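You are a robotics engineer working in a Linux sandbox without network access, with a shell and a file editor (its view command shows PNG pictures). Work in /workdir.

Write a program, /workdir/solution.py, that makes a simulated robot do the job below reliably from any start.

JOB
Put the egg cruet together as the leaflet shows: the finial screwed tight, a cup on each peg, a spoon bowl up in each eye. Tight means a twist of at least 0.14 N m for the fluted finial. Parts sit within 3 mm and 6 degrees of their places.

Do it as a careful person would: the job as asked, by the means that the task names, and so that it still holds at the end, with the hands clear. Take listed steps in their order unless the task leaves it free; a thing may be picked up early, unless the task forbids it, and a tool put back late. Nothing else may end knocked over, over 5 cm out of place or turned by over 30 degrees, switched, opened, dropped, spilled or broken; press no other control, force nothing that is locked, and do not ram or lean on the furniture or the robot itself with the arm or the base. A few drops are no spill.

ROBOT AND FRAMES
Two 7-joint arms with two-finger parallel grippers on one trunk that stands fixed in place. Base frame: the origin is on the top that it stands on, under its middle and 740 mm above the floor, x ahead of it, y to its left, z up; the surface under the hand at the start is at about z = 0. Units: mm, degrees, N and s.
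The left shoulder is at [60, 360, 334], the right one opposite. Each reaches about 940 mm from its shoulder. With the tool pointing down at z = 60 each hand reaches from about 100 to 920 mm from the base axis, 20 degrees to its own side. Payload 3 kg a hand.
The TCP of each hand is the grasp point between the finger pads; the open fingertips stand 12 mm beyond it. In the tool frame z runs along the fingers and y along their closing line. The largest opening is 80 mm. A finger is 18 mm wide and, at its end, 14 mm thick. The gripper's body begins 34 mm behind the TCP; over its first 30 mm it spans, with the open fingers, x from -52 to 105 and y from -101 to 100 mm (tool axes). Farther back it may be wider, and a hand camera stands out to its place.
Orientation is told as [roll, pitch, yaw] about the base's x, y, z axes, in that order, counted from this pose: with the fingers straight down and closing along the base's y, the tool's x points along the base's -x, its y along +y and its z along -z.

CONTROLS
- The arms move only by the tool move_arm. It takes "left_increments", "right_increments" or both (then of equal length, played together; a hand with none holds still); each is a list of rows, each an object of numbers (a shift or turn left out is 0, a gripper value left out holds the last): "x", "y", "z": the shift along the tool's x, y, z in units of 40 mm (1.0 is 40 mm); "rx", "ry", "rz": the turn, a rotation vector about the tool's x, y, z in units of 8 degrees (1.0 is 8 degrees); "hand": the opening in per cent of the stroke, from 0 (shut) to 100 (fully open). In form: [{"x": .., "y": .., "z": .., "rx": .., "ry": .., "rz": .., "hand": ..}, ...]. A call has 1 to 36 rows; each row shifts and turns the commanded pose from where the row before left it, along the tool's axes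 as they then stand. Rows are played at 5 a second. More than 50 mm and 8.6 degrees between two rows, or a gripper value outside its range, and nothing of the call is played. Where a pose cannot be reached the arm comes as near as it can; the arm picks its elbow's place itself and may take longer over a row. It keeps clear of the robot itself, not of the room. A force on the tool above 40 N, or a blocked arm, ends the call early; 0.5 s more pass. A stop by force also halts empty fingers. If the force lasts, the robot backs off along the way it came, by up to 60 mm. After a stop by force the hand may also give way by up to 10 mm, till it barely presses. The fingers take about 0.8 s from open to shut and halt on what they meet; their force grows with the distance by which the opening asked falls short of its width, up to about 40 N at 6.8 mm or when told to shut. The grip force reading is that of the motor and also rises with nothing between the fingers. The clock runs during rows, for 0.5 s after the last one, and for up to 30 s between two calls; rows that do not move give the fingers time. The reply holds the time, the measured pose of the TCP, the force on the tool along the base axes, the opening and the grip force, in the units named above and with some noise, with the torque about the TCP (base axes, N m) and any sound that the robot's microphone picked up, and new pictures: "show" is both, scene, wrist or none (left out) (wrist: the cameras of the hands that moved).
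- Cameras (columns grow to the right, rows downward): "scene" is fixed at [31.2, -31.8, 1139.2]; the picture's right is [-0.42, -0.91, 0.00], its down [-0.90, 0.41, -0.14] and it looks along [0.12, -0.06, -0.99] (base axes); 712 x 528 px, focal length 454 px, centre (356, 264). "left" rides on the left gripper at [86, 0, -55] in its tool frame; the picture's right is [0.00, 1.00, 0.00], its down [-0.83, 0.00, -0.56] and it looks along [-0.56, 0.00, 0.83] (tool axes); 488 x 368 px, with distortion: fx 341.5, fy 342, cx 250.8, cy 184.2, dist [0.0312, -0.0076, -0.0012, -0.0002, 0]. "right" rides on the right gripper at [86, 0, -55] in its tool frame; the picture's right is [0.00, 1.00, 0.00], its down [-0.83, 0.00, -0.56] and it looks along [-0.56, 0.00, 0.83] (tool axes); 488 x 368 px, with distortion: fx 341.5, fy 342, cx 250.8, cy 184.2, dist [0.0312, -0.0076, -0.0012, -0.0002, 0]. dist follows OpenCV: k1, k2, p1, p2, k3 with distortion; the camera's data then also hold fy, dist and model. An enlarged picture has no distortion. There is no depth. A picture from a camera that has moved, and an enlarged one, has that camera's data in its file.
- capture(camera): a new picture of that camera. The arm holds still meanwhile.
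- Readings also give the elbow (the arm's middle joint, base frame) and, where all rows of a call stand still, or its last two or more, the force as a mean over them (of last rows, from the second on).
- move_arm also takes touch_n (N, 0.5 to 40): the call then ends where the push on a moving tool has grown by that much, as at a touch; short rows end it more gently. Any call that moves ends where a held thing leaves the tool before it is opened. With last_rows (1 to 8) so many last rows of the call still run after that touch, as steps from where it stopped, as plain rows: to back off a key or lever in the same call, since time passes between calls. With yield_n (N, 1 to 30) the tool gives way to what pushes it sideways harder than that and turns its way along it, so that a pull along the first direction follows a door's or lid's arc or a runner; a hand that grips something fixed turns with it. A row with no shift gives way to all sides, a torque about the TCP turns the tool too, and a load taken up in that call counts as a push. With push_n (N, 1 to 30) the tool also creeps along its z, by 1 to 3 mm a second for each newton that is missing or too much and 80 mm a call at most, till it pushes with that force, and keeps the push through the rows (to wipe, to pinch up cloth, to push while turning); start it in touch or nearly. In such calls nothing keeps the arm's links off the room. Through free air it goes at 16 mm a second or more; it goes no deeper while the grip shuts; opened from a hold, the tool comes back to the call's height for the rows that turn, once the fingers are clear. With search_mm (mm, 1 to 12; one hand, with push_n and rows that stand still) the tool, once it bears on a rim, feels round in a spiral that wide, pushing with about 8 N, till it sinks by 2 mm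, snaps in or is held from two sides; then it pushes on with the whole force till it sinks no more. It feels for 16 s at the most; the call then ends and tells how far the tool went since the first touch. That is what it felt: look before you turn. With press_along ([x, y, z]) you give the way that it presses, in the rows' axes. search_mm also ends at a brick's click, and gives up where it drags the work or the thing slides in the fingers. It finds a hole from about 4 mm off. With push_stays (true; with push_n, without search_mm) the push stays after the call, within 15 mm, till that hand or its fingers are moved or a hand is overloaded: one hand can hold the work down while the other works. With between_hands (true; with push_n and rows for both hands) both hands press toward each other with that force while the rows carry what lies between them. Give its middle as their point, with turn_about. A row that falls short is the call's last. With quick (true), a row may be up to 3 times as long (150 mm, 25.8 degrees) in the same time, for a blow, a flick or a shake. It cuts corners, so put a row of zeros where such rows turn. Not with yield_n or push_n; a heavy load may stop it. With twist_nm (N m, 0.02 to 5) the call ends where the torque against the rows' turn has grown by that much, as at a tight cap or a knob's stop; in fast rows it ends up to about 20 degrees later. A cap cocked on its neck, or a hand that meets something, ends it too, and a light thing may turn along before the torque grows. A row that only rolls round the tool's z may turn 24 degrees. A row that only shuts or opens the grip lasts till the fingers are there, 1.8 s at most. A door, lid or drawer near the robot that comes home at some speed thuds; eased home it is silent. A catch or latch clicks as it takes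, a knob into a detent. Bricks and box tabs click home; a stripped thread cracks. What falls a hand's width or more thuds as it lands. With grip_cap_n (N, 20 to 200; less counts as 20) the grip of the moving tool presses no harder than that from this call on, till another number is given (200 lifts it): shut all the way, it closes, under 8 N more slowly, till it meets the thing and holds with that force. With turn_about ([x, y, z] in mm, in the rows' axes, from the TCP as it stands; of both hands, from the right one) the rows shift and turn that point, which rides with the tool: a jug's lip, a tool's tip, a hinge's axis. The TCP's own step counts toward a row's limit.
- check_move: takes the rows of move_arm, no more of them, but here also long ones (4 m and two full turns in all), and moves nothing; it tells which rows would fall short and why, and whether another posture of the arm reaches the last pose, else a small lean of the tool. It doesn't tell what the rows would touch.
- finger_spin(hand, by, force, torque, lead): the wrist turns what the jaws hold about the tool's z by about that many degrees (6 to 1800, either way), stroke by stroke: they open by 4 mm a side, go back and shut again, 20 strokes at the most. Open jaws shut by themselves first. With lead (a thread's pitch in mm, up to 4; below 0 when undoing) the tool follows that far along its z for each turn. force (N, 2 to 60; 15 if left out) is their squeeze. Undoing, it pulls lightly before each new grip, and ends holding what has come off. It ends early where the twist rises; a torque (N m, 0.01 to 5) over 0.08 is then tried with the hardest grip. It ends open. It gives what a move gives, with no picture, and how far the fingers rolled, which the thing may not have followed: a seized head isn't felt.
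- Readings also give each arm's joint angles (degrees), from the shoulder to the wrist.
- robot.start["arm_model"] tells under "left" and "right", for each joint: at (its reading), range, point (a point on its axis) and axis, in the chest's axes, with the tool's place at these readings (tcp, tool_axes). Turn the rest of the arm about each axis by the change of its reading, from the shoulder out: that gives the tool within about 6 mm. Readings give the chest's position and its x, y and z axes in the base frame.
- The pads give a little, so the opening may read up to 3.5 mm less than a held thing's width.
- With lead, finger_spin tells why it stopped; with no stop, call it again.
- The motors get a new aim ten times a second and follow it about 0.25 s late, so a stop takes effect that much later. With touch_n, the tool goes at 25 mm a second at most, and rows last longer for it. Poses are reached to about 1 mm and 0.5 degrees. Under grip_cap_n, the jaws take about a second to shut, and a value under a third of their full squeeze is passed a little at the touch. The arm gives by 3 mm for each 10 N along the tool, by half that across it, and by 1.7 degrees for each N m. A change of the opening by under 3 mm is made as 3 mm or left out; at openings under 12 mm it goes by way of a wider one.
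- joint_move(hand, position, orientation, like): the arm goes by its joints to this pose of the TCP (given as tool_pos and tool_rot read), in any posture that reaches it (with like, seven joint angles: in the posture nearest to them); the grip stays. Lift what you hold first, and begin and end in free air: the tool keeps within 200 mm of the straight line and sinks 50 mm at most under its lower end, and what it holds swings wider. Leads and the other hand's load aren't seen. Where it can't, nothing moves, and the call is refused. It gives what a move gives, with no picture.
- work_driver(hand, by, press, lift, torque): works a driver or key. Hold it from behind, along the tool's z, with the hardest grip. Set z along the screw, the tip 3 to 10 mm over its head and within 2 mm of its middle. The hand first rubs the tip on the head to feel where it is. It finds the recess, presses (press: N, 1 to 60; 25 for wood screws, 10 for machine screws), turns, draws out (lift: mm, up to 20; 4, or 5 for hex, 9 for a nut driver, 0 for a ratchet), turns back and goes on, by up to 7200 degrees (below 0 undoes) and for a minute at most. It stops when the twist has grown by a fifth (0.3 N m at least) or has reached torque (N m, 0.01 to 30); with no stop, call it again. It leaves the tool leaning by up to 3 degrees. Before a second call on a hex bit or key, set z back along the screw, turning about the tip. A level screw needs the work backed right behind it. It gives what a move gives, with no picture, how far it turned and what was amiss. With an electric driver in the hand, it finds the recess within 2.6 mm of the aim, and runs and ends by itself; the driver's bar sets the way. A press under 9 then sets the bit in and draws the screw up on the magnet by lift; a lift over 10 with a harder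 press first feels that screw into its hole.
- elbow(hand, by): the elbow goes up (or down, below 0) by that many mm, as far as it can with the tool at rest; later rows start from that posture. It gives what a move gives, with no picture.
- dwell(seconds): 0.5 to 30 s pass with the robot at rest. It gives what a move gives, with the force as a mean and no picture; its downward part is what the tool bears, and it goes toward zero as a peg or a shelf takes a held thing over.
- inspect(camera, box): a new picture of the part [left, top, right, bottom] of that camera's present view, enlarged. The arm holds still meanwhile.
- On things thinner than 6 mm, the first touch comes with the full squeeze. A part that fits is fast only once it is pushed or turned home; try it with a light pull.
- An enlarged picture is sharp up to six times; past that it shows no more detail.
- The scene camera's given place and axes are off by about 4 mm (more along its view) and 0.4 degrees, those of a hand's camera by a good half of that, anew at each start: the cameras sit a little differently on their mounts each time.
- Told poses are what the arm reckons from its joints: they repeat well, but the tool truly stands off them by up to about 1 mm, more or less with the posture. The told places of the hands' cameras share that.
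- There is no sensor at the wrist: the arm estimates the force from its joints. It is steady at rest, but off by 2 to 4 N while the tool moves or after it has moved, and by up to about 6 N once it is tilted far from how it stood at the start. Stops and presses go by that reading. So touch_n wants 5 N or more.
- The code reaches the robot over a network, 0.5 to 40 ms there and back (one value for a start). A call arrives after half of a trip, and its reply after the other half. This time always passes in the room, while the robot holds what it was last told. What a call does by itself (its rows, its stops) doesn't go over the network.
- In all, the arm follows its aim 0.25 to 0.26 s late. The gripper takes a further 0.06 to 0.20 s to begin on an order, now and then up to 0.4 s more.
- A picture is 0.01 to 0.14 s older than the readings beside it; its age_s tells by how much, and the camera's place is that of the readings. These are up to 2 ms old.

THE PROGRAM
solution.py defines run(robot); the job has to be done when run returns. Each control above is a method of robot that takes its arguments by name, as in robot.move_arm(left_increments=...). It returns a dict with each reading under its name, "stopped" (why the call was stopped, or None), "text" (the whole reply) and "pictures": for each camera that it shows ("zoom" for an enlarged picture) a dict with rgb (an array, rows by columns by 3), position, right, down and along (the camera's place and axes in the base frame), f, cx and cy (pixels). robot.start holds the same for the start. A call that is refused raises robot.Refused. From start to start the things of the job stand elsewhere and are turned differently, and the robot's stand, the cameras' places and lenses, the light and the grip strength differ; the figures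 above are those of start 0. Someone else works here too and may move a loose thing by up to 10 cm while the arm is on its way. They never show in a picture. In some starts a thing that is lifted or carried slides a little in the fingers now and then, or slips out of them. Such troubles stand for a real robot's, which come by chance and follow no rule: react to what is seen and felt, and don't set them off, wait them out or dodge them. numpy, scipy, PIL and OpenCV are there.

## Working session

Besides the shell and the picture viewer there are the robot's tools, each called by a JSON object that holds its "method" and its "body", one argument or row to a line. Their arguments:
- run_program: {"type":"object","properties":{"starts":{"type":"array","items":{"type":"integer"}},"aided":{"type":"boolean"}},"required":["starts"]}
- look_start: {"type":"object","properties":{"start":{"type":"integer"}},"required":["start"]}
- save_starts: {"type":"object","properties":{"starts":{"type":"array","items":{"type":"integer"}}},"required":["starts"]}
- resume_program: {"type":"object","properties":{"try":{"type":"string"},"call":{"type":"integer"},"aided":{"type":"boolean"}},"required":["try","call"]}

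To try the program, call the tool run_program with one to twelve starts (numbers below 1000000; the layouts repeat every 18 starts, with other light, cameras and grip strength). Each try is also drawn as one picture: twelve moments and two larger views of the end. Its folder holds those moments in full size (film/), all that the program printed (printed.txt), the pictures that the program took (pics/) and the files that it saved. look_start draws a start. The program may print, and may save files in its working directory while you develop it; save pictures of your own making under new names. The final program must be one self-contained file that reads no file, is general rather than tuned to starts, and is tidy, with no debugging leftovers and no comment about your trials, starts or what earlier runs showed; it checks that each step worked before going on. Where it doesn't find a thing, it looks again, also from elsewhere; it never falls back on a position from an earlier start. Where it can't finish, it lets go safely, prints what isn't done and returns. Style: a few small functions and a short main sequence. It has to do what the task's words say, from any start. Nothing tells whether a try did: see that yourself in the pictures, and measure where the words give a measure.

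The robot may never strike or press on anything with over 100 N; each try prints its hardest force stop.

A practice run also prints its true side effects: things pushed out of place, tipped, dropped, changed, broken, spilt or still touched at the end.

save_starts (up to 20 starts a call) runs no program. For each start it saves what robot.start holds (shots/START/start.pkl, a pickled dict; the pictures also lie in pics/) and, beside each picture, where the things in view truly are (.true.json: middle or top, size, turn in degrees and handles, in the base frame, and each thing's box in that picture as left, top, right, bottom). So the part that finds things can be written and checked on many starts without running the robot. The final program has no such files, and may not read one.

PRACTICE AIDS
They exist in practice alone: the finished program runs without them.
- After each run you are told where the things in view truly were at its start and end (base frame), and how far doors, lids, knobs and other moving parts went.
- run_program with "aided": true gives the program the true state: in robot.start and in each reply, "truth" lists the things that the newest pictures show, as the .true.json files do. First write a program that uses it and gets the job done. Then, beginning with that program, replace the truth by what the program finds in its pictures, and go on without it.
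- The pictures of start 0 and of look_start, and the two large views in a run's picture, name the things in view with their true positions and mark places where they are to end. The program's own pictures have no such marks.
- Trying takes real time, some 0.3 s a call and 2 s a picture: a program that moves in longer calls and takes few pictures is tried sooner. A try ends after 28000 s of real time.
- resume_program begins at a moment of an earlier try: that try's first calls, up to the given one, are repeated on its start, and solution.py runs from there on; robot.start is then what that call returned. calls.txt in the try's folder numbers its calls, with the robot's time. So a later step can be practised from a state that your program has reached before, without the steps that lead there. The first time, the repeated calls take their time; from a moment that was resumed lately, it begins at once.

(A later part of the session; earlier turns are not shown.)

```bash
cd /workdir; cat src/f_arm.py; head -3 runs/060_start319/calls.txt | cut -c1-250
```

```text
# ---------------------------------------------------------------- the robot's body

DOWN, CAMERA_PLACE = turn("y", 180), (85.7, 0, -54.9)
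FINGER = np.array([[(-9, 0, -6), (9, 14.5, 12)], [(-10, 8, -14), (10, 21, -6)], [(-10.5, 11, -34), (10.5, 26, -14)]])
PALM = np.array([[(-19, -104, -115), (19, 100, -34)], [(-26, -45, -110), (26, 45, -65)],
                 [(-52, -15, -82), (-29, 15, -46)], [(-36, -105, -150), (36, 88, -110)]])
TOOL_RODS = np.array([[(28, 0, -93), (80, 0, -73)], [(90, 0, -66), (90, 1, -66)], [(0, 0, -135), (0, 0, -220)]])
TOOL_RADII = np.array([7, 18, 50])
LINK_RADII = np.array([80, 65, 72, 72, 62, 50, 55])
POST_RODS, POST_RADII = np.array([[(0, 0, 0), (0, 0, 700)], [(0, 0, 90), (40, 0, 90)]]), np.array([50, 45])
PALM_RODS, PALM_RADII = np.array([[(0, -82, -56), (0, 80, -56)], [(0, -80, -125), (0, 60, -125)]]), np.array([24, 35])


def finger_boxes(gap):
    boxes = FINGER + [0, gap / 2, 0]
    return np.concatenate([boxes, np.sort(boxes * [1, -1, 1], axis=1)])


def corners(boxes):
    return np.stack([boxes[:, [i, j, k], [0, 1, 2]] for i in (0, 1) for j in (0, 1) for k in (0, 1)], 1)


def box_distance(points, boxes):
    beyond = np.maximum(boxes[:, 0] - points[:, None], points[:, None] - boxes[:, 1])
    return (np.linalg.norm(np.maximum(beyond, 0), axis=2) + np.minimum(beyond.max(2), 0)).min(initial=1e3)


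def rod_distance(points, rods, radii, point_radii=0.0):
    """The least gap between balls at the points and capsules round the rods."""
    along, offset = rods[:, 1] - rods[:, 0], points[:, None] - rods[:, 0]
    share = np.clip((offset * along).sum(2) / (along * along).sum(1), 0, 1)
    gaps = np.linalg.norm(offset - share[..., None] * along, axis=2) - radii - np.reshape(point_radii, (-1, 1))
    return gaps.min(initial=1e3)


def beads(rods, radii):
    """Capsules as rows of balls."""
    shares = np.linspace(0, 1, 7)[:, None, None]
    return (rods[:, 0] + shares * (rods[:, 1] - rods[:, 0])).reshape(-1, 3), np.tile(radii, 7)


class Chain:
    """One arm's kinematics, for many sets of joint angles (radians) at once."""

    def __init__(self, model, chest):
        self.zero, (self.low, self.high) = np.radians(model["at"]), np.radians(model["range"]).T
        self.points = apply(chest, model["point"])
        self.axes = unit(np.array(model["axis"]) @ chest[:3, :3].T)
        self.tool = chest @ pose(model["tcp"], Rotation.from_matrix(np.array(model["tool_axes"]).T).as_matrix())
        self.shoulder = self.points[0]

    def forward(self, angles):
        """The tool's frames, and the joints' points and axes."""
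        angles = np.atleast_2d(angles)
        frames, points, axes = np.tile(np.eye(4), (len(angles), 1, 1)), [], []
        for point, axis, angle in zip(self.points, self.axes, (angles - self.zero).T):
            points.append(frames[:, :3, :3] @ point + frames[:, :3, 3])
            axes.append(frames[:, :3, :3] @ axis)
            cross, joint = np.cross(np.eye(3), axis), np.tile(np.eye(4), (len(angles), 1, 1))
            sine, cosine = np.sin(angle)[:, None, None], np.cos(angle)[:, None, None]
            joint[:, :3, :3] += sine * cross + (1 - cosine) * (cross @ cross)
            joint[:, :3, 3] = point - joint[:, :3, :3] @ point
            frames = frames @ joint
        return frames @ self.tool, np.stack(points, 1), np.stack(axes, 1)

    def follow(self, angles, targets, rounds=12, tidy=0.0):
        """Joint angles that reach the targets from these angles, and by how much (mm) each misses."""
        angles = np.array(np.broadcast_to(angles, (len(targets), 7)))
        for round_ in range(rounds):
            tools, points, axes = self.forward(angles)
            turns = Rotation.from_matrix(targets[:, :3, :3] @ tools[:, :3, :3].transpose(0, 2, 1)).as_rotvec()
            errors = np.hstack([(targets[:, :3, 3] - tools[:, :3, 3]) / 300, turns])
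            slopes = np.concatenate([np.cross(axes, tools[:, None, :3, 3] - points) / 300, axes], 2)
            solver = slopes @ np.linalg.inv(slopes.transpose(0, 2, 1) @ slopes + 1e-3 * np.eye(6))
            wish = np.maximum(self.low + 0.4 - angles, 0) - np.maximum(angles - self.high + 0.4, 0)
            wish = (wish - 0.3 * angles * [0, 0, 1, 0, 0, 0, 0]) * tidy * (round_ < rounds - 5)
            steps = wish + np.einsum("nij,nj->ni", solver, errors - np.einsum("nij,ni->nj", slopes, wish))
            steps /= np.maximum(np.abs(steps).max(1, keepdims=True) / 0.4, 1)
            angles = np.clip(angles + steps, self.low, self.high)
        return angles, 300 * np.linalg.norm(errors, axis=1)

    def strain(self, angles, misses):
        """A cost that grows toward the joints' ends, with a wrist or arm stretched straight, and with a miss."""
        margins = np.degrees(np.minimum(angles - self.low, self.high - angles))
        bends = np.degrees(np.abs(angles[:, [3, 5]])) - [35, -10]
        cost = (np.maximum(28 - margins, 0) ** 2).sum(1) / 150 + (np.maximum(25 - bends, 0) ** 2).sum(1) / 150
        cost += 0.3 * (angles[:, [2, 4]] ** 2).sum(1)
        return np.where((misses < 2) & (margins.min(1) > 6) & (bends[:, 0] > 0), cost, np.inf)

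    def postures(self, targets):
        """The easiest elbow-up joint angles for each target, and their strain."""
        wrists = targets[:, :3, 3] - 200 * targets[:, :3, 2] - self.shoulder
        seeds = np.zeros((3, len(targets), 7)) + [0, 0, 0, 2.2, 0, 0.9, 0]
        seeds[..., 0] = np.arctan2(wrists[:, 1], wrists[:, 0]) * self.axes[0, 2]
        seeds[..., 6] = (self.low[6] + self.high[6]) / 2 + np.array([[-2], [0], [2]])
        angles, misses = self.follow(seeds.reshape(-1, 7), np.tile(targets, (3, 1, 1)), 30, 1.0)
        costs = self.strain(angles, misses).reshape(3, -1)
        return angles.reshape(3, -1, 7)[costs.argmin(0), np.arange(len(targets))], costs.min(0)

    def links(self, angles):
        """Rods for the base, shoulder, upper arm, elbow, forearm and the two parts of the wrist."""
        _, (p,), (a,) = self.forward(angles)
        return np.array([(p[0] * [1, 1, 0], p[0]), (p[1] - 65 * a[1], p[1] + 65 * a[1]), (p[1], p[2]),
                         (p[3] - 45 * a[3], p[3] + 45 * a[3]), (p[3], p[4]), (p[4] - 75 * a[5], p[4] + 75 * a[5]),
                         (p[4], p[6])])


class Hand:
    """One arm with its gripper and camera."""

    def __init__(self, robot, side):
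        self.robot, self.side, self.mount_error, self.refused = robot, side, np.eye(4), []
        self.held, self.hold, self.held_by, self.zero_error = None, np.eye(4), None, np.zeros(3)
        chest = pose(robot.start["chest position"], np.array(robot.start["chest axes"], float).T)
        self.chain = Chain(robot.start["arm_model"][side], chest)
        self.read(robot.start)
        self.wide = View(robot.start["pictures"][side])
        self.mount = pose(CAMERA_PLACE, (inverse(self.tool) @ self.wide.told)[:3, :3])
        self.aim = self.wide.told @ inverse(self.mount)
        self.zero_error, self.tool = (self.tool - self.aim)[:3, 3], self.aim
        outward = np.sign(self.chain.shoulder[1])
        self.parking = shift(480, 600 * outward, 520) @ turn("z", 30 * outward) @ DOWN
        other = Chain(robot.start["arm_model"]["left" if side == "right" else "right"], chest)
        parked = other.postures((shift(480, -600 * outward, 520) @ turn("z", -30 * outward) @ DOWN)[None])[0][0]
        self.others = np.vstack([POST_RODS, other.links(parked)]), np.r_[POST_RADII, LINK_RADII]

    def read(self, reply):
        self.reply = reply
        position, angles = reply[self.side + "_tool_pos"] - self.zero_error, reply[self.side + "_tool_rot"]
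        self.tool = shift(*position) @ turn("xyz", angles) @ DOWN
        self.angles = np.radians(reply[self.side + "_joint angles"])
        self.gap = reply[self.side + "_finger_gap"]

    def rows(self, targets, stride, swing):
        """Rows that lead from the present aim through the targets in steps of at most stride mm and swing degrees."""
        rows, current = [], self.aim
        for target in targets:
            change = untwist(inverse(current) @ target)
            count = int(np.ceil(max(np.linalg.norm(change[:3]) / stride, np.linalg.norm(change[3:]) / swing, 1e-3)))
            stops = [current @ twist(change * k / count) for k in range(count + 1)]
            steps = [untwist(inverse(a) @ b) / [40, 40, 40, 8, 8, 8] for a, b in zip(stops, stops[1:])]
            rows += [dict(zip(("x", "y", "z", "rx", "ry", "rz"), map(float, step))) for step in steps]
            current = target
        return rows

    def can_reach(self, *targets):
        rows = self.rows(targets[::-1 - len(targets) // 30][::-1], 400, 60)[:36]
        return "fall short" not in self.robot.check_move(**{self.side + "_increments": rows})["text"]

    def move(self, *targets, stride=40, swing=8, gap=None, rest=2, **options):
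        """Go through the targets; tells whether the hand came to the last one without a stop."""
        rows = self.rows(targets, stride, swing) + [{} for _ in range(rest)]
        if gap is not None:
            rows[0]["hand"] = float(np.clip(gap / 0.8, 0, 100))
        for first in range(0, len(rows), 36):
            self.read(self.robot.move_arm(**{self.side + "_increments": rows[first:first + 36]}, **options))
            if self.reply["stopped"] or "out of reach" in self.reply["text"]:
                self.aim = self.tool
                return False
        self.aim = targets[-1] if apart(self.tool, targets[-1]) < 1.5 else self.tool
        return True

    def go(self, *targets, **options):
        if not self.move(*targets, **options) and apart(self.tool, targets[-1]) > 3:
            raise Trouble(f"the {self.side} hand did not get through: {self.reply['stopped'] or 'out of reach'}")

    def settle(self, target, tolerance=0.4):
        """Go to the target and take out what the readings show to be left."""
        self.go(target, stride=20, rest=3)
        for _ in range(2):
            error = untwist(inverse(self.tool) @ target)
            if np.linalg.norm(error[:3]) < tolerance and np.linalg.norm(error[3:]) < 0.35:
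                break
            self.go(target @ twist(0.8 * error), rest=3)
            self.aim = target

    def grip(self, gap, force=40):
        rows = [{"hand": float(np.clip(gap / 0.8, 0, 100))}, {}]
        self.read(self.robot.move_arm(**{self.side + "_increments": rows}, grip_cap_n=force))

    def open(self, gap):
        if abs(gap - self.gap) > 1:
            self.grip(gap)

    def swing_to(self, target, angles):
        """Go by the joints; both ends must be high in free air."""
        rotation = Rotation.from_matrix((target @ DOWN)[:3, :3]).as_euler("xyz", degrees=True)
        self.read(self.robot.joint_move(hand=self.side, position=target[:3, 3].tolist(), orientation=rotation.tolist(),
                                        like=np.degrees(angles).tolist()))
        self.aim = target if apart(self.tool, target) < 1.5 else self.tool

    def untangle(self, angles):
        """Rows let the arm drift from its planned joint angles; if it has, rise and swing it back, in short legs."""
        drift, top = np.abs(self.angles - angles).max(), raised(self.aim, max(0, 240 - self.aim[2, 3]))
        if drift > (1.0 if self.held else 0.35) and (apart(top, self.aim) < 5 or self.move(top, rest=0)):
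            legs = np.linspace(self.angles, self.chain.follow(angles, top[None])[0][0], 2 + int(drift / 1.3))[1:]
            with suppress(self.robot.Refused):
                for target, leg in zip([*self.chain.forward(legs)[0][:-1], top], legs):
                    self.swing_to(raised(target, max(0, 240 - target[2, 3])), leg)

    def round_robot(self, tool, angles):
        """The least gap to the post, to its own base and to the other arm when that is parked."""
        links = self.chain.links(angles)
        arm, arm_radii = beads(links[3:], LINK_RADII[3:])
        hand, hand_radii = beads(apply(tool, np.vstack([TOOL_RODS, PALM_RODS])), np.r_[TOOL_RADII, PALM_RADII])
        return min(rod_distance(arm, *self.others, arm_radii), rod_distance(hand, *self.others, hand_radii),
                   rod_distance(hand, links[:3], LINK_RADII[:3], hand_radii))

    def camera_at(self, tool):
        return tool @ self.mount @ self.mount_error

    def look(self, points=None, margin=0.0):
        """A picture: the whole view, or enlarged to the points with a margin (mm) round them."""
        if points is None:
            picture = self.robot.capture(camera=self.side)["pictures"][self.side]
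        else:
            self.wide.camera = self.camera_at(self.tool)
            pixels, pad = self.wide.project(points), margin * self.wide.scale(points.mean(0))
            low, high = np.clip([pixels.min(0) - pad, pixels.max(0) + pad], 0, self.wide.size)
            half = self.wide.size / 2 * np.clip(((high - low) / self.wide.size).max(), 1 / 6, 1)
            middle = np.clip((low + high) / 2, half, self.wide.size - half)
            box = np.round(np.r_[middle - half, middle + half]).astype(int).tolist()
            picture = self.robot.inspect(camera=self.side, box=box)["pictures"]["zoom"]
        view = View(picture, self.mount_error)
        view.tool = view.told @ inverse(self.mount)
        for box in corners(finger_boxes(self.gap)):
            view.block(apply(view.tool, box), 0.7 * view.scale(view.tool[:3, 3]))
        return view


1 0.2 s check_move
2 3.9 s move_arm
3 5.4 s move_arm
```

```bash
cd /workdir; awk 'NR>=660' runs/060_start319/calls.txt | cut -c1-130 | head -150
```

```text
660 1319.1 s check_move
661 1319.3 s check_move
662 1319.6 s check_move
663 1319.8 s check_move
664 1320.0 s check_move
665 1320.3 s check_move
666 1320.6 s check_move
667 1324.6 s check_move
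668 1324.7 s check_move
669 1324.8 s check_move
670 1324.9 s check_move
671 1325.0 s check_move
672 1329.3 s move_arm
673 1331.0 s joint_move
674 1332.3 s move_arm
675 1335.4 s move_arm
676 1337.5 s move_arm
677 1339.0 s move_arm
678 1339.3 s check_move
679 1343.6 s move_arm
680 1346.5 s move_arm
681 1346.5 s capture
682 1376.5 s check_move
683 1377.9 s move_arm
684 1379.4 s move_arm
685 1379.4 s capture
686 1409.4 s check_move
687 1410.8 s move_arm
688 1412.3 s move_arm
689 1412.3 s capture
690 1416.1 s check_move
691 1416.3 s check_move
692 1416.5 s check_move
693 1416.7 s check_move
694 1416.9 s check_move
695 1417.1 s check_move
696 1417.3 s check_move
697 1421.0 s check_move
698 1421.1 s check_move
699 1421.1 s check_move
700 1421.2 s check_move
701 1421.3 s check_move
702 1421.3 s check_move
703 1421.4 s check_move
704 1421.4 s check_move
705 1421.5 s check_move
706 1421.5 s check_move
707 1425.4 s check_move
708 1425.6 s check_move
709 1425.8 s check_move
710 1426.0 s check_move
711 1426.2 s check_move
712 1426.4 s check_move
713 1426.6 s check_move
714 1430.2 s check_move
715 1430.3 s check_move
716 1430.3 s check_move
717 1430.4 s check_move
718 1430.5 s check_move
719 1430.6 s check_move
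720 1430.6 s check_move
721 1430.7 s check_move
722 1430.8 s check_move
723 1430.9 s check_move
724 1434.4 s check_move
725 1434.7 s check_move
726 1434.9 s check_move
727 1435.2 s check_move
728 1435.5 s check_move
729 1435.8 s check_move
730 1436.0 s check_move
731 1466.0 s check_move
732 1467.4 s move_arm
733 1468.9 s move_arm
734 1468.9 s capture
735 1498.9 s check_move
736 1500.2 s move_arm
737 1501.8 s move_arm
738 1501.8 s capture
739 1531.8 s check_move
740 1533.1 s move_arm
741 1534.6 s move_arm
742 1534.6 s capture
743 1565.7 s move_arm
744 1565.9 s check_move
745 1567.2 s move_arm
746 1568.8 s move_arm
747 1568.8 s capture
748 1598.8 s check_move
749 1600.1 s move_arm
750 1601.6 s move_arm
751 1601.6 s capture
752 1631.6 s check_move
753 1633.0 s move_arm
754 1634.5 s move_arm
755 1634.5 s capture
756 1664.5 s check_move
757 1665.8 s move_arm
758 1667.3 s move_arm
759 1667.3 s capture
760 1697.3 s check_move
761 1698.7 s move_arm
762 1700.2 s move_arm
763 1700.2 s capture
764 1730.2 s check_move
765 1731.5 s move_arm
766 1733.0 s move_arm
767 1733.0 s capture
768 1764.2 s move_arm
769 1764.3 s check_move
770 1765.7 s move_arm
771 1767.2 s move_arm
772 1767.2 s capture
773 1796.8 s check_move
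774 1798.1 s move_arm
775 1799.6 s move_arm
776 1799.6 s capture
777 1829.6 s check_move
778 1830.9 s move_arm
779 1832.4 s move_arm
780 1832.4 s capture
781 1862.4 s check_move
782 1863.8 s move_arm
783 1865.3 s move_arm
784 1865.3 s capture
785 1895.3 s check_move
786 1896.6 s move_arm
787 1898.1 s move_arm
788 1898.1 s capture
789 1928.1 s check_move
790 1929.5 s move_arm
791 1931.0 s move_arm
792 1931.0 s capture
793 1962.1 s move_arm
794 1962.3 s check_move
795 1963.6 s move_arm
796 1965.1 s move_arm
797 1965.1 s capture
798 1995.1 s check_move
799 1996.5 s move_arm
800 1998.0 s move_arm
801 1998.0 s capture
802 2028.0 s check_move
803 2029.3 s move_arm
804 2030.8 s move_arm
805 2030.9 s capture
806 2060.9 s check_move
807 2062.2 s move_arm
808 2063.7 s move_arm
809 2063.7 s capture
```

```bash
cd /workdir; cat dev/resume.py; echo ------; cat dev/debug.py; echo -----; cat build.sh; echo ----; cat src/g_scene.py
```

```text
# ---- dev only: resume after a drop; DONE are seated already, the job runs up to LAST
_find_leaflet=Cell.find_leaflet
def find_leaflet(self):
    _find_leaflet(self); self.scene.strayed={LAST}
    for k in STACK[:STACK.index(LAST)]:
        t=Thing(k,np.eye(4)); self.scene.things.append(t); t.frame=t.seat=free_seats(self,k)[0]
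Cell.find_leaflet=find_leaflet
_fill=fill
def fill(cell,kind):
    _fill(cell,kind)
    if kind==LAST: raise Trouble('END OF TEST, all well')
_run3=run
def run(robot):
    for side in ('left','right'):
        if side not in robot.start.get('pictures',{}):
            robot.start.setdefault('pictures',{})[side]=robot.capture(camera=side)['pictures'][side]
    _run3(robot)
------


# ---- dev only: logging wrappers
import re, pickle, time, sys, functools, traceback
from PIL import Image
LOG=open('log.txt','w',buffering=1); STATE={'n':0,'t':0.0,'calls':0,'pic':0}
def log(*a): print('[%d %.0fs]'%(STATE['calls'],STATE['t']),*a,file=LOG)
def P(F): return '(%.1f %.1f %.1f) ln %.1f'%(*F[:3,3],lean(F))
def desc(T): return '(%d %d %d) yaw %d tilt %d'%(*T[:3,3],heading(np.cross(T[:3,1],UP)),np.degrees(np.arcsin(T[2,0])))
def overlay(name,view,shape,frames):
    im=view.rgb.copy(); im[view.blocked>0]=im[view.blocked>0]*0.75
    for F,cols in zip(frames,(((80,120,255),(80,120,255)),((255,255,0),(255,0,0)))[-len(frames):]):
        pts,dd=placed_outline(view,shape,F); w=view.nearest_edges(pts,dd,max(1,0.3*view.scale(pts.mean(0))))[2]
        for (x,y),ww in zip(view.project(pts).round().astype(int),w):
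            if 0<=x<im.shape[1] and 0<=y<im.shape[0]: im[y,x]=cols[int(ww<.4)]
    Image.fromarray(im[::-1,::-1]).save('o%03d_%s.png'%(STATE['calls'],name))
    d={k:v for k,v in view.__dict__.items() if k not in('responses','tensor')}
    pickle.dump((d,frames),open('o%03d_%s.pkl'%(STATE['calls'],name),'wb'))
_locate=locate
def locate(views,shape,frame,pivot,*a,**k):
    fit=_locate(views,shape,frame,pivot,*a,**k); f=sys._getframe(1); who=f.f_code.co_name
    if who=='refit': who=f.f_back.f_code.co_name
    if who=='fit':
        if a[1][-1]>5: return fit
        who='sees'
    if who=="sees" and "look_over" in [x.name for x in traceback.extract_stack()[-6:]] and fit.share>0.45: return fit
    if who not in('identify','calibrate','<listcomp>'):
        kind=[n for n in SHAPES if SHAPES[n] is shape][0]
        log(' ',who,kind,'d',untwist(inverse(pivot)@fit.frame@inverse(frame)@pivot).round(1),'share %.2f shown %.2f ev %.0f'%(fit.share,fit.shown,fit.evidence),P(fit.frame))
        overlay(who+'_'+kind,views[-1],shape,[frame,fit.frame])
    return fit
_refine=refine
def refine(views,shape,frame,pivot,*a,**k):
    fit=_refine(views,shape,frame,pivot,*a,**k)
    if sys._getframe(1).f_code.co_name=='see_held': log('  usual d',untwist(inverse(pivot)@fit.frame@inverse(frame)@pivot).round(1),'share %.2f ev %.0f'%(fit.share,fit.evidence))
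    return fit
def logged(owner,name,fmt):
    f=getattr(owner,name) if owner else globals()[name]
    @functools.wraps(f)
    def g(*a,**k):
        t=time.process_time(); r=f(*a,**k)
        try: s=fmt(r,*a)
        except Exception as e: s='logfail %r'%e
        if s: log(name,s,'cpu %.0f'%(time.process_time()-t))
        return r
    setattr(owner,name,g) if owner else globals().__setitem__(name,g)
logged(None,'identify',lambda r,v,sc,p,*a:r and '%s -> %s'%(p[:2].round(),(r.kind,r.middle.round(1).tolist(),round(lean(r.frame)))))
logged(None,'calibrate',lambda r,*a:'%s %s'%(untwist(r[0]).round(1),P(r[1])))
logged(None,'choose_plan',lambda p,*a:'none' if p is None else '%s %s %s cost %.1f | %s -> %s'%(p.thing.kind,p.thing.middle.round(),p.hand.side,p.cost,desc(p.pick.tool),desc(p.place.tool)))
logged(None,'lower',lambda r,h,g,c,m:'%s dz %.1f'%(r,(h.tool@h.hold)[2,3]-g[2,3]))
logged(None,'make_room',lambda r,*a:'done')
logged(None,'tighten',lambda r,*a:'done')
logged(None,'take',lambda r,c,p:'gap %.1f'%p.hand.gap)
logged(Scene,'drop',lambda r,s,*t:t and str([(x.kind,x.middle.round().tolist()) for x in t]))
_print=print
def print(*a,**k):
    _print(*a,**k)
    if 'file' not in k: log('!!',*a)
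def instrument(robot):
    for name in('move_arm','capture','inspect','check_move','joint_move','finger_spin','dwell'):
        def mk(f,name):
            def g(**k):
                r=f(**k); STATE['calls']+=1; STATE['t']=r.get('time',STATE['t']) or STATE['t']; s='left' if 'left_increments' in k or k.get('hand')=='left' else 'right'
                if r.get('stopped') or r.get('sound') or (name=='move_arm' and 'out of reach' in r['text']):
                    log('  *',name,re.sub(r'the commanded pose.*|the force on the tool |stopped in ','',r.get('stopped') or 'reach')[:90],r.get('sound') or '',r[s+'_tool_pos'],'F',r[s+'_ft_force'],'gap',r[s+'_finger_gap'])
                return r
            return g
        setattr(robot,name,mk(getattr(robot,name),name))
_run=run
def run(robot):
    np.set_printoptions(suppress=True,linewidth=200); instrument(robot); t=time.time()
    try: _run(robot)
    finally: log('END real %.0f cpu %.0f'%(time.time()-t,time.process_time()))
logged(None,'ways_to_socket',lambda r,*a:'%s seen %s spin %.1f thr %.2f'%(r[0].round(2),r[1].round(2),r[2],r[3]))
logged(None,'gauge_spoon',lambda r,c,h,s:desc(h.tool)+' '+P(h.tool@h.hold))
logged(None,'finial_gap',lambda r,*a:'%.1f'%r)
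logged(Cell,'approach',lambda r,c,h,s,*a:not r and 'refused %s %s'%(h.side,desc(s.tool)))
logged(Hand,'swing_to',lambda r,h,T,q:h.held and 'holding %s %s %s'%(h.held.kind,desc(T),np.degrees(h.angles).round()))
logged(None,'see_carrier',lambda r,c:'%s off %.1f'%(c.active.side,untwist(inverse(c.scene.one('carrier').seat)@c.scene.one('carrier').frame)[5]))
logged(None,'enter_socket',lambda r,h,s,t,a:'attempt %d %s'%(a,r))
-----
#!/bin/bash
# usage: build.sh [extra files]; src/*.py then the extras
cd /workdir; python3 - "$@" <<'PY'
import glob,sys
parts=[open(f).read().strip('\n') for f in sorted(glob.glob('src/*.py'))+sys.argv[1:]]
open('solution.py','w').write('\n\n\n'.join(parts)+'\n')
PY
python3 -m py_compile solution.py
----
# ---------------------------------------------------------------- what stands where

class Thing:
    def __init__(self, kind, frame):
        self.kind, self.frame, self.shape = kind, frame, SHAPES[kind]
        self.seat, self.put_aside = None, False

    @property
    def middle(self):
        return apply(self.frame, self.shape.height / 2 * UP)

    @property
    def lies(self):
        return bool(lean(self.frame) > 45)

    @property
    def overturned(self):
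        return bool(lean(self.frame) > {"rest": 45, "cup": 125}.get(self.kind, 181))


class Scene:
    """The things that were seen, and the room that they leave for an arm."""

    def __init__(self):
        self.things, self.lost, self.strayed = [], [], set()

    def all(self, *kinds):
        return [thing for thing in self.things if thing.kind in kinds]

    def loose(self, *kinds):
        return [thing for thing in self.all(*kinds) if thing.seat is None]

    def lacking(self):
        return {kind for kind, count in COUNTS.items() if len(self.all(kind)) < count}

    def drop(self, thing):
        """Forget a thing, and note the place as one to search from."""
        self.things.remove(thing)
        self.strayed.add(thing.kind)
        self.lost.append(thing.middle * [1, 1, 0])

    def overlaps(self, new):
        """Whether a part would stand where a loose one is known to be."""
        return any(np.linalg.norm((old.middle - new.middle)[:2]) < 0.7 * (old.shape.radius + new.shape.radius)
                   for old in self.loose(*RESTING))

    def free_holes(self, without=None):
        holes = [self.one("board").frame @ hole for hole in RACK_HOLES]
        spoons = [spoon for spoon in self.all("spoon") if spoon is not without]
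        return [hole for hole in holes if all(apart(hole, spoon.frame) > 10 for spoon in spoons)]

    def one(self, kind):
        return max(self.all(kind), key=lambda thing: thing.seat is not None, default=None)

    def floor(self, points, margin=0.0):
        """The height of the table, the board or the tray under the points."""
        if not self.one("board"):
            return np.full(np.shape(points)[:-1], BOARD_TOP)
        local = apply(inverse(self.one("board").frame), points)
        on_board = (np.abs(local[..., :2]) < np.add(BOARD_HALF, margin)).all(-1)
        return BOARD_TOP * on_board + TRAY_FLOOR * (np.hypot(local[..., 0], local[..., 1]) < 106 + margin)

    def on_tray(self, thing):
        return bool(self.floor(thing.middle, 15) > BOARD_TOP)

    def may_lean(self, thing):
        """Whether a part may have fallen so that the board's edge or another thing props it up."""
        return thing.kind in self.strayed and (np.ptp(self.floor(apply(thing.frame, thing.shape.hull), 2)) > 0
                                               or self.space(thing).round_thing(thing.shape, thing.frame) < 6)

    def space(self, without=None):
        return Space(self, [thing for thing in self.things if thing is not without])


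class Space:
    """Some things as a cloud of points."""
    NEAR = np.array([(-80, -130, -260), (135, 130, 40)])

    def __init__(self, scene, things):
        self.scene = scene
        self.cloud = np.vstack([-1e3 * UP] + [apply(thing.frame, thing.shape.skin) for thing in things])
        self.tall, self.tree = self.cloud[self.cloud[:, 2] > 50][::3], cKDTree(self.cloud)

    def round_hand(self, tool, gap):
        """The least gap to the hand; the fingertips may come nearer to things than its body."""
        local = apply(inverse(tool), self.cloud[np.abs(self.cloud[:, 1] - tool[1, 3]) < 280])
        local = local[((local > self.NEAR[0]) & (local < self.NEAR[1])).all(1)]
        fingers, body = apply(tool, corners(finger_boxes(gap))), apply(tool, corners(PALM))
        ends = apply(tool, TOOL_RODS)
        return min(2 * box_distance(local, finger_boxes(gap)) + 1, box_distance(local, PALM),
                   rod_distance(local, TOOL_RODS, TOOL_RADII),
                   8 * (fingers[..., 2] - self.scene.floor(fingers, 1)).min(),
                   (body[..., 2] - self.scene.floor(body, 5)).min(),
                   (ends[..., 2] - self.scene.floor(ends, 15) - TOOL_RADII[:, None]).min())

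    def round_arm(self, chain, angles):
        return rod_distance(self.tall, chain.links(angles)[2:], LINK_RADII[2:])

    def round_thing(self, shape, frame):
        return self.tree.query(apply(frame, shape.hull[::3]), distance_upper_bound=60)[0].min()
```

```bash
cd /workdir; awk 'NR>=590 && NR<=690 {printf "%s:%s:%s  ", $1,$2,$4} END{print ""}' runs/060_start319/calls.txt | sed 's/move_arm/M/g; s/check_move/c/g'; echo; awk 'NR>=560 {printf "%s:%s:%s  ", $1,$2,$4} END{print ""}' runs/060_start322/calls.txt | sed 's/move_arm/M/g; s/check_move/c/g' | cut -c1-7000; ls runs/060_start319/pics | tail -50 | tr '\n' ' '
```

```text
590:1144.2:M  591:1145.5:M  592:1146.0:c  593:1151.0:M  594:1152.7:M  595:1152.7:c  596:1152.7:inspect  597:1154.3:M  598:1155.6:M  599:1157.0:M  600:1158.9:M  601:1160.4:M  602:1162.1:M  603:1163.4:M  604:1163.4:inspect  605:1163.8:c  606:1168.7:M  607:1170.2:M  608:1170.2:capture  609:1171.5:c  610:1177.5:M  611:1180.0:joint_move  612:1181.5:M  613:1181.6:c  614:1189.3:M  615:1191.6:M  616:1193.6:joint_move  617:1194.9:M  618:1196.8:M  619:1196.8:c  620:1198.2:M  621:1198.2:inspect  622:1199.6:M  623:1200.4:M  624:1203.3:M  625:1204.6:M  626:1205.9:M  627:1207.2:M  628:1208.9:M  629:1210.2:M  630:1210.9:c  631:1215.6:M  632:1217.1:M  633:1217.1:c  634:1217.2:inspect  635:1218.8:M  636:1220.2:M  637:1221.5:M  638:1223.4:M  639:1224.9:M  640:1226.8:M  641:1228.2:M  642:1228.2:inspect  643:1228.8:c  644:1234.9:M  645:1236.4:M  646:1236.4:capture  647:1266.4:c  648:1267.7:M  649:1269.2:M  650:1269.3:capture  651:1299.3:c  652:1300.6:M  653:1302.1:M  654:1302.1:capture  655:1305.9:c  656:1313.6:M  657:1315.1:M  658:1317.3:joint_move  659:1318.8:M  660:1319.1:c  661:1319.3:c  662:1319.6:c  663:1319.8:c  664:1320.0:c  665:1320.3:c  666:1320.6:c  667:1324.6:c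  668:1324.7:c  669:1324.8:c  670:1324.9:c  671:1325.0:c  672:1329.3:M  673:1331.0:joint_move  674:1332.3:M  675:1335.4:M  676:1337.5:M  677:1339.0:M  678:1339.3:c  679:1343.6:M  680:1346.5:M  681:1346.5:capture  682:1376.5:c  683:1377.9:M  684:1379.4:M  685:1379.4:capture  686:1409.4:c  687:1410.8:M  688:1412.3:M  689:1412.3:capture  690:1416.1:c  

560:1180.2:M  561:1181.9:M  562:1183.0:M  563:1184.8:M  564:1184.8:capture  565:1184.9:inspect  566:1215.0:c  567:1216.3:M  568:1217.9:M  569:1217.9:capture  570:1248.0:c  571:1255.7:M  572:1256.6:M  573:1258.4:joint_move  574:1259.5:M  575:1263.2:M  576:1263.2:c  577:1266.3:c  578:1266.5:c  579:1266.6:c  580:1266.7:c  581:1266.8:c  582:1266.9:c  583:1267.0:c  584:1267.1:c  585:1267.1:c  586:1267.2:c  587:1270.6:c  588:1278.3:M  589:1281.6:M  590:1281.6:c  591:1285.3:c  592:1285.5:c  593:1285.7:c  594:1285.8:c  595:1286.0:c  596:1286.1:c  597:1286.3:c  598:1289.4:c  599:1292.5:M  600:1294.8:joint_move  601:1298.1:M  602:1298.2:c  603:1301.5:c  604:1309.2:M  605:1310.6:M  606:1313.0:joint_move  607:1316.8:M  608:1316.9:c  609:1320.0:c  610:1320.1:c  611:1320.2:c  612:1320.3:c  613:1320.4:c  614:1320.5:c  615:1320.6:c  616:1320.7:c  617:1320.8:c  618:1320.9:c  619:1324.2:c  620:1327.1:M  621:1329.1:joint_move  622:1332.9:M  623:1332.9:c  624:1333.2:c  625:1341.0:M  626:1342.0:M  627:1343.3:joint_move  628:1344.4:M  629:1346.2:M  630:1346.2:capture  631:1376.2:c  632:1383.4:M  633:1384.8:M  634:1388.1:M  635:1388.2:c  636:1391.4:c  637:1399.1:M  638:1400.1:M  639:1401.5:joint_move  640:1402.8:M  641:1404.8:M  642:1404.8:capture  643:1434.8:c  644:1436.2:M  645:1437.8:M  646:1437.8:capture  647:1437.9:inspect  648:1467.9:c  649:1470.1:M  650:1471.2:M  651:1474.8:M  652:1474.8:c  653:1478.0:c  654:1478.1:c  655:1478.3:c  656:1478.5:c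  657:1478.7:c  658:1478.8:c  659:1479.0:c  660:1482.4:c  661:1485.5:M  662:1487.1:joint_move  663:1490.5:M  664:1490.5:c  665:1494.1:c  666:1501.8:M  667:1502.8:M  668:1505.0:joint_move  669:1508.7:M  670:1508.7:c  671:1511.7:c  672:1511.8:c  673:1512.0:c  674:1512.1:c  675:1512.2:c  676:1512.2:c  677:1512.3:c  678:1512.4:c  679:1512.5:c  680:1512.6:c  681:1516.0:c  682:1518.9:M  683:1520.8:joint_move  684:1524.7:M  685:1524.7:c  686:1528.0:c  687:1528.1:c  688:1528.2:c  689:1528.3:c  690:1528.4:c  691:1528.5:c  692:1528.6:c  693:1528.6:c  694:1528.7:c  695:1528.8:c  696:1532.3:c  697:1535.2:M  698:1537.2:joint_move  699:1541.0:M  700:1541.1:c  701:1543.0:M  702:1544.4:M  703:1545.3:M  704:1545.6:c  705:1553.4:M  706:1554.1:M  707:1555.4:joint_move  708:1557.2:M  709:1557.2:capture  710:1557.3:inspect  711:1587.3:c  712:1588.7:M  713:1590.2:M  714:1590.3:capture  715:1620.3:c  716:1621.7:M  717:1623.3:M  718:1623.3:capture  719:1653.3:c  720:1654.7:M  721:1656.2:M  722:1656.3:capture  723:1686.3:c  724:1687.7:M  725:1689.2:M  726:1689.3:capture  727:1689.3:inspect  728:1719.4:c  729:1726.5:M  730:1727.7:M  731:1731.1:M  732:1731.1:c  733:1733.8:c  734:1741.6:M  735:1742.6:M  736:1743.9:joint_move  737:1745.3:M  738:1747.0:M  739:1747.0:capture  740:1778.2:M  741:1778.4:c  742:1779.8:M  743:1781.3:M  744:1781.4:capture  745:1811.4:c  746:1812.8:M  747:1814.3:M  748:1814.4:capture  749:1844.4:c  750:1845.8:M  751:1847.3:M  752:1847.4:capture  753:1877.4:c  754:1878.8:M  755:1880.3:M  756:1880.4:capture  757:1880.4:inspect  758:1910.5:c  759:1912.8:M  760:1914.0:M  761:1917.5:M  762:1917.5:c  763:1920.4:c  764:1920.5:c  765:1920.7:c  766:1920.8:c  767:1921.0:c  768:1921.1:c  769:1921.2:c  770:1924.2:c  771:1931.9:M  772:1932.9:M  773:1935.2:joint_move  774:1938.9:M  775:1938.9:c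  776:1941.8:c  777:1941.9:c  778:1942.0:c  779:1942.1:c  780:1942.1:c  781:1942.2:c  782:1942.3:c  783:1942.4:c  784:1942.4:c  785:1942.5:c  786:1945.4:c  787:1945.5:c  788:1945.7:c  789:1945.8:c  790:1945.8:c  791:1945.9:c  792:1946.0:c  793:1946.1:c  794:1946.2:c  795:1946.2:c  796:1949.1:c  797:1952.1:M  798:1954.0:joint_move  799:1957.8:M  800:1957.8:c  801:1960.8:c  802:1963.9:M  803:1965.9:joint_move  804:1969.7:M  805:1969.7:c  806:1972.6:c  807:1976.0:M  808:1977.8:joint_move  809:1981.6:M  810:1981.7:c  811:1981.9:c  812:1989.7:M  813:1990.6:M  814:1992.0:joint_move  815:1993.3:M  816:1995.1:M  817:1995.1:capture  818:2025.2:c  819:2026.5:M  820:2028.1:M  821:2028.1:capture  822:2059.3:M  823:2059.5:c  824:2060.9:M  825:2062.4:M  826:2062.5:capture  827:2092.5:c  828:2093.9:M  829:2095.4:M  830:2095.5:capture  831:2125.5:c  832:2126.8:M  833:2128.4:M  834:2128.4:capture  835:2158.5:c  836:2159.8:M  837:2161.4:M  838:2161.4:capture  839:2191.5:c  840:2192.8:M  841:2194.4:M  842:2194.4:capture  843:2224.5:c  844:2225.8:M  845:2227.4:M  846:2227.4:capture  847:2258.6:M  848:2258.8:c  849:2260.2:M  850:2261.7:M  851:2261.7:capture  852:2291.8:c  853:2293.1:M  854:2294.7:M  855:2294.7:capture  856:2324.8:c  857:2326.1:M  858:2327.7:M  859:2327.7:capture  860:2357.8:c  861:2359.1:M  862:2360.7:M  863:2360.7:capture  864:2390.7:c  865:2392.1:M  866:2393.7:M  867:2393.7:capture  868:2423.7:c  869:2425.1:M  870:2426.7:M  871:2426.7:capture  872:2426.8:inspect  873:2457.9:M  874:2458.2:c  875:2459.5:M  876:2461.1:M  877:2461.1:capture  878:2461.2:inspect  879:2491.2:c  880:2492.6:M  881:2494.1:M  882:2494.2:capture  883:2494.2:inspect  884:2524.3:c  885:2525.6:M  886:2527.2:M  887:2527.2:capture  888:2527.3:inspect  889:2557.3:c  890:2559.5:M  891:2560.6:M  892:2564.0:M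  893:2564.1:c  894:2566.8:c  895:2570.0:M  896:2571.4:joint_move  897:2574.8:M  898:2574.8:c  899:2577.5:c  900:2577.6:c  901:2577.7:c  902:2577.8:c  903:2578.0:c  904:2578.1:c  905:2578.2:c  906:2580.9:c  907:2581.0:c  908:2581.1:c  909:2581.3:c  910:2581.4:c  911:2581.5:c  912:2581.7:c  913:2584.5:c  914:2592.2:M  915:2593.2:M  916:2595.4:joint_move  917:2599.1:M  918:2599.1:c  919:2601.8:c  920:2601.8:c  921:2601.9:c  922:2602.0:c  923:2602.1:c  924:2602.2:c  925:2602.2:c  926:2602.3:c  927:2602.4:c  928:2602.5:c  929:2605.2:c  930:2607.9:M  931:2609.8:joint_move  932:2613.6:M  933:2613.7:c  934:2616.5:c  935:2619.4:M  936:2621.3:joint_move  937:2625.2:M  938:2625.2:c  939:2625.4:c  940:2633.2:M  941:2634.2:M  942:2635.5:joint_move  943:2636.6:M  944:2638.4:M  945:2638.4:capture  946:2668.4:c  947:2675.6:M  948:2677.0:M  949:2680.3:M  950:2680.4:c  951:2683.1:c  952:2690.9:M  953:2691.8:M  954:2693.2:joint_move  955:2694.4:M  956:2696.1:M  957:2696.2:capture  958:2726.2:c  959:2727.7:M  960:2729.3:M  961:2729.3:capture  962:2729.4:inspect  963:2759.4:c  964:2761.6:M  965:2762.9:M  966:2766.5:M  967:2766.5:c  968:2769.2:c  969:2772.3:M  970:2773.9:joint_move  971:2777.3:M  972:2777.3:c  973:2780.0:c  974:2780.1:c  975:2780.2:c  976:2780.4:c  977:2780.5:c  978:2780.7:c  979:2780.8:c  980:2783.5:c  981:2783.7:c  982:2783.8:c  983:2783.9:c  984:2784.1:c  985:2784.2:c  986:2784.3:c  987:2787.2:c  988:2794.9:M  989:2795.9:M  990:2798.2:joint_move  991:2801.9:M  992:2801.9:c  993:2804.7:c  994:2804.8:c  995:2804.9:c  996:2805.0:c  997:2805.1:c  998:2805.1:c  999:2805.2:c  1000:2805.3:c  1001:2805.3:c  1002:2805.4:c  1003:2808.3:c  1004:2811.4:M  1005:2813.2:joint_move  1006:2817.1:M  1007:2817.1:c  1008:2819.8:c  1009:2822.8:M  1010:2824.9:joint_move  1011:2828.7:M  1012:2828.8:c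  1013:2830.9:M  1014:2832.1:M  1015:2832.8:M  1016:2833.1:c  1017:2840.9:M  1018:2842.2:M  1019:2843.9:M  1020:2844.0:capture  1021:2
853_left.json 853_left.png 859_left.json 859_left.png 863_left.json 863_left.png 867_left.json 867_left.png 871_left.json 871_left.png 876_left.json 876_left.png 880_left.json 880_left.png 885_left.json 885_left.png 889_left.json 889_left.png 894_left.json 894_left.png 898_left.json 898_left.png 902_left.json 902_left.png 906_left.json 906_left.png 912_left.json 912_left.png 916_left.json 916_left.png 920_left.json 920_left.png 924_left.json 924_left.png 929_left.json 929_left.png 933_left.json 933_left.png 938_left.json 938_left.png 942_left.json 942_left.png 947_left.json 947_left.png 951_left.json 951_left.png 955_left.json 955_left.png 959_left.json 959_left.png 
```

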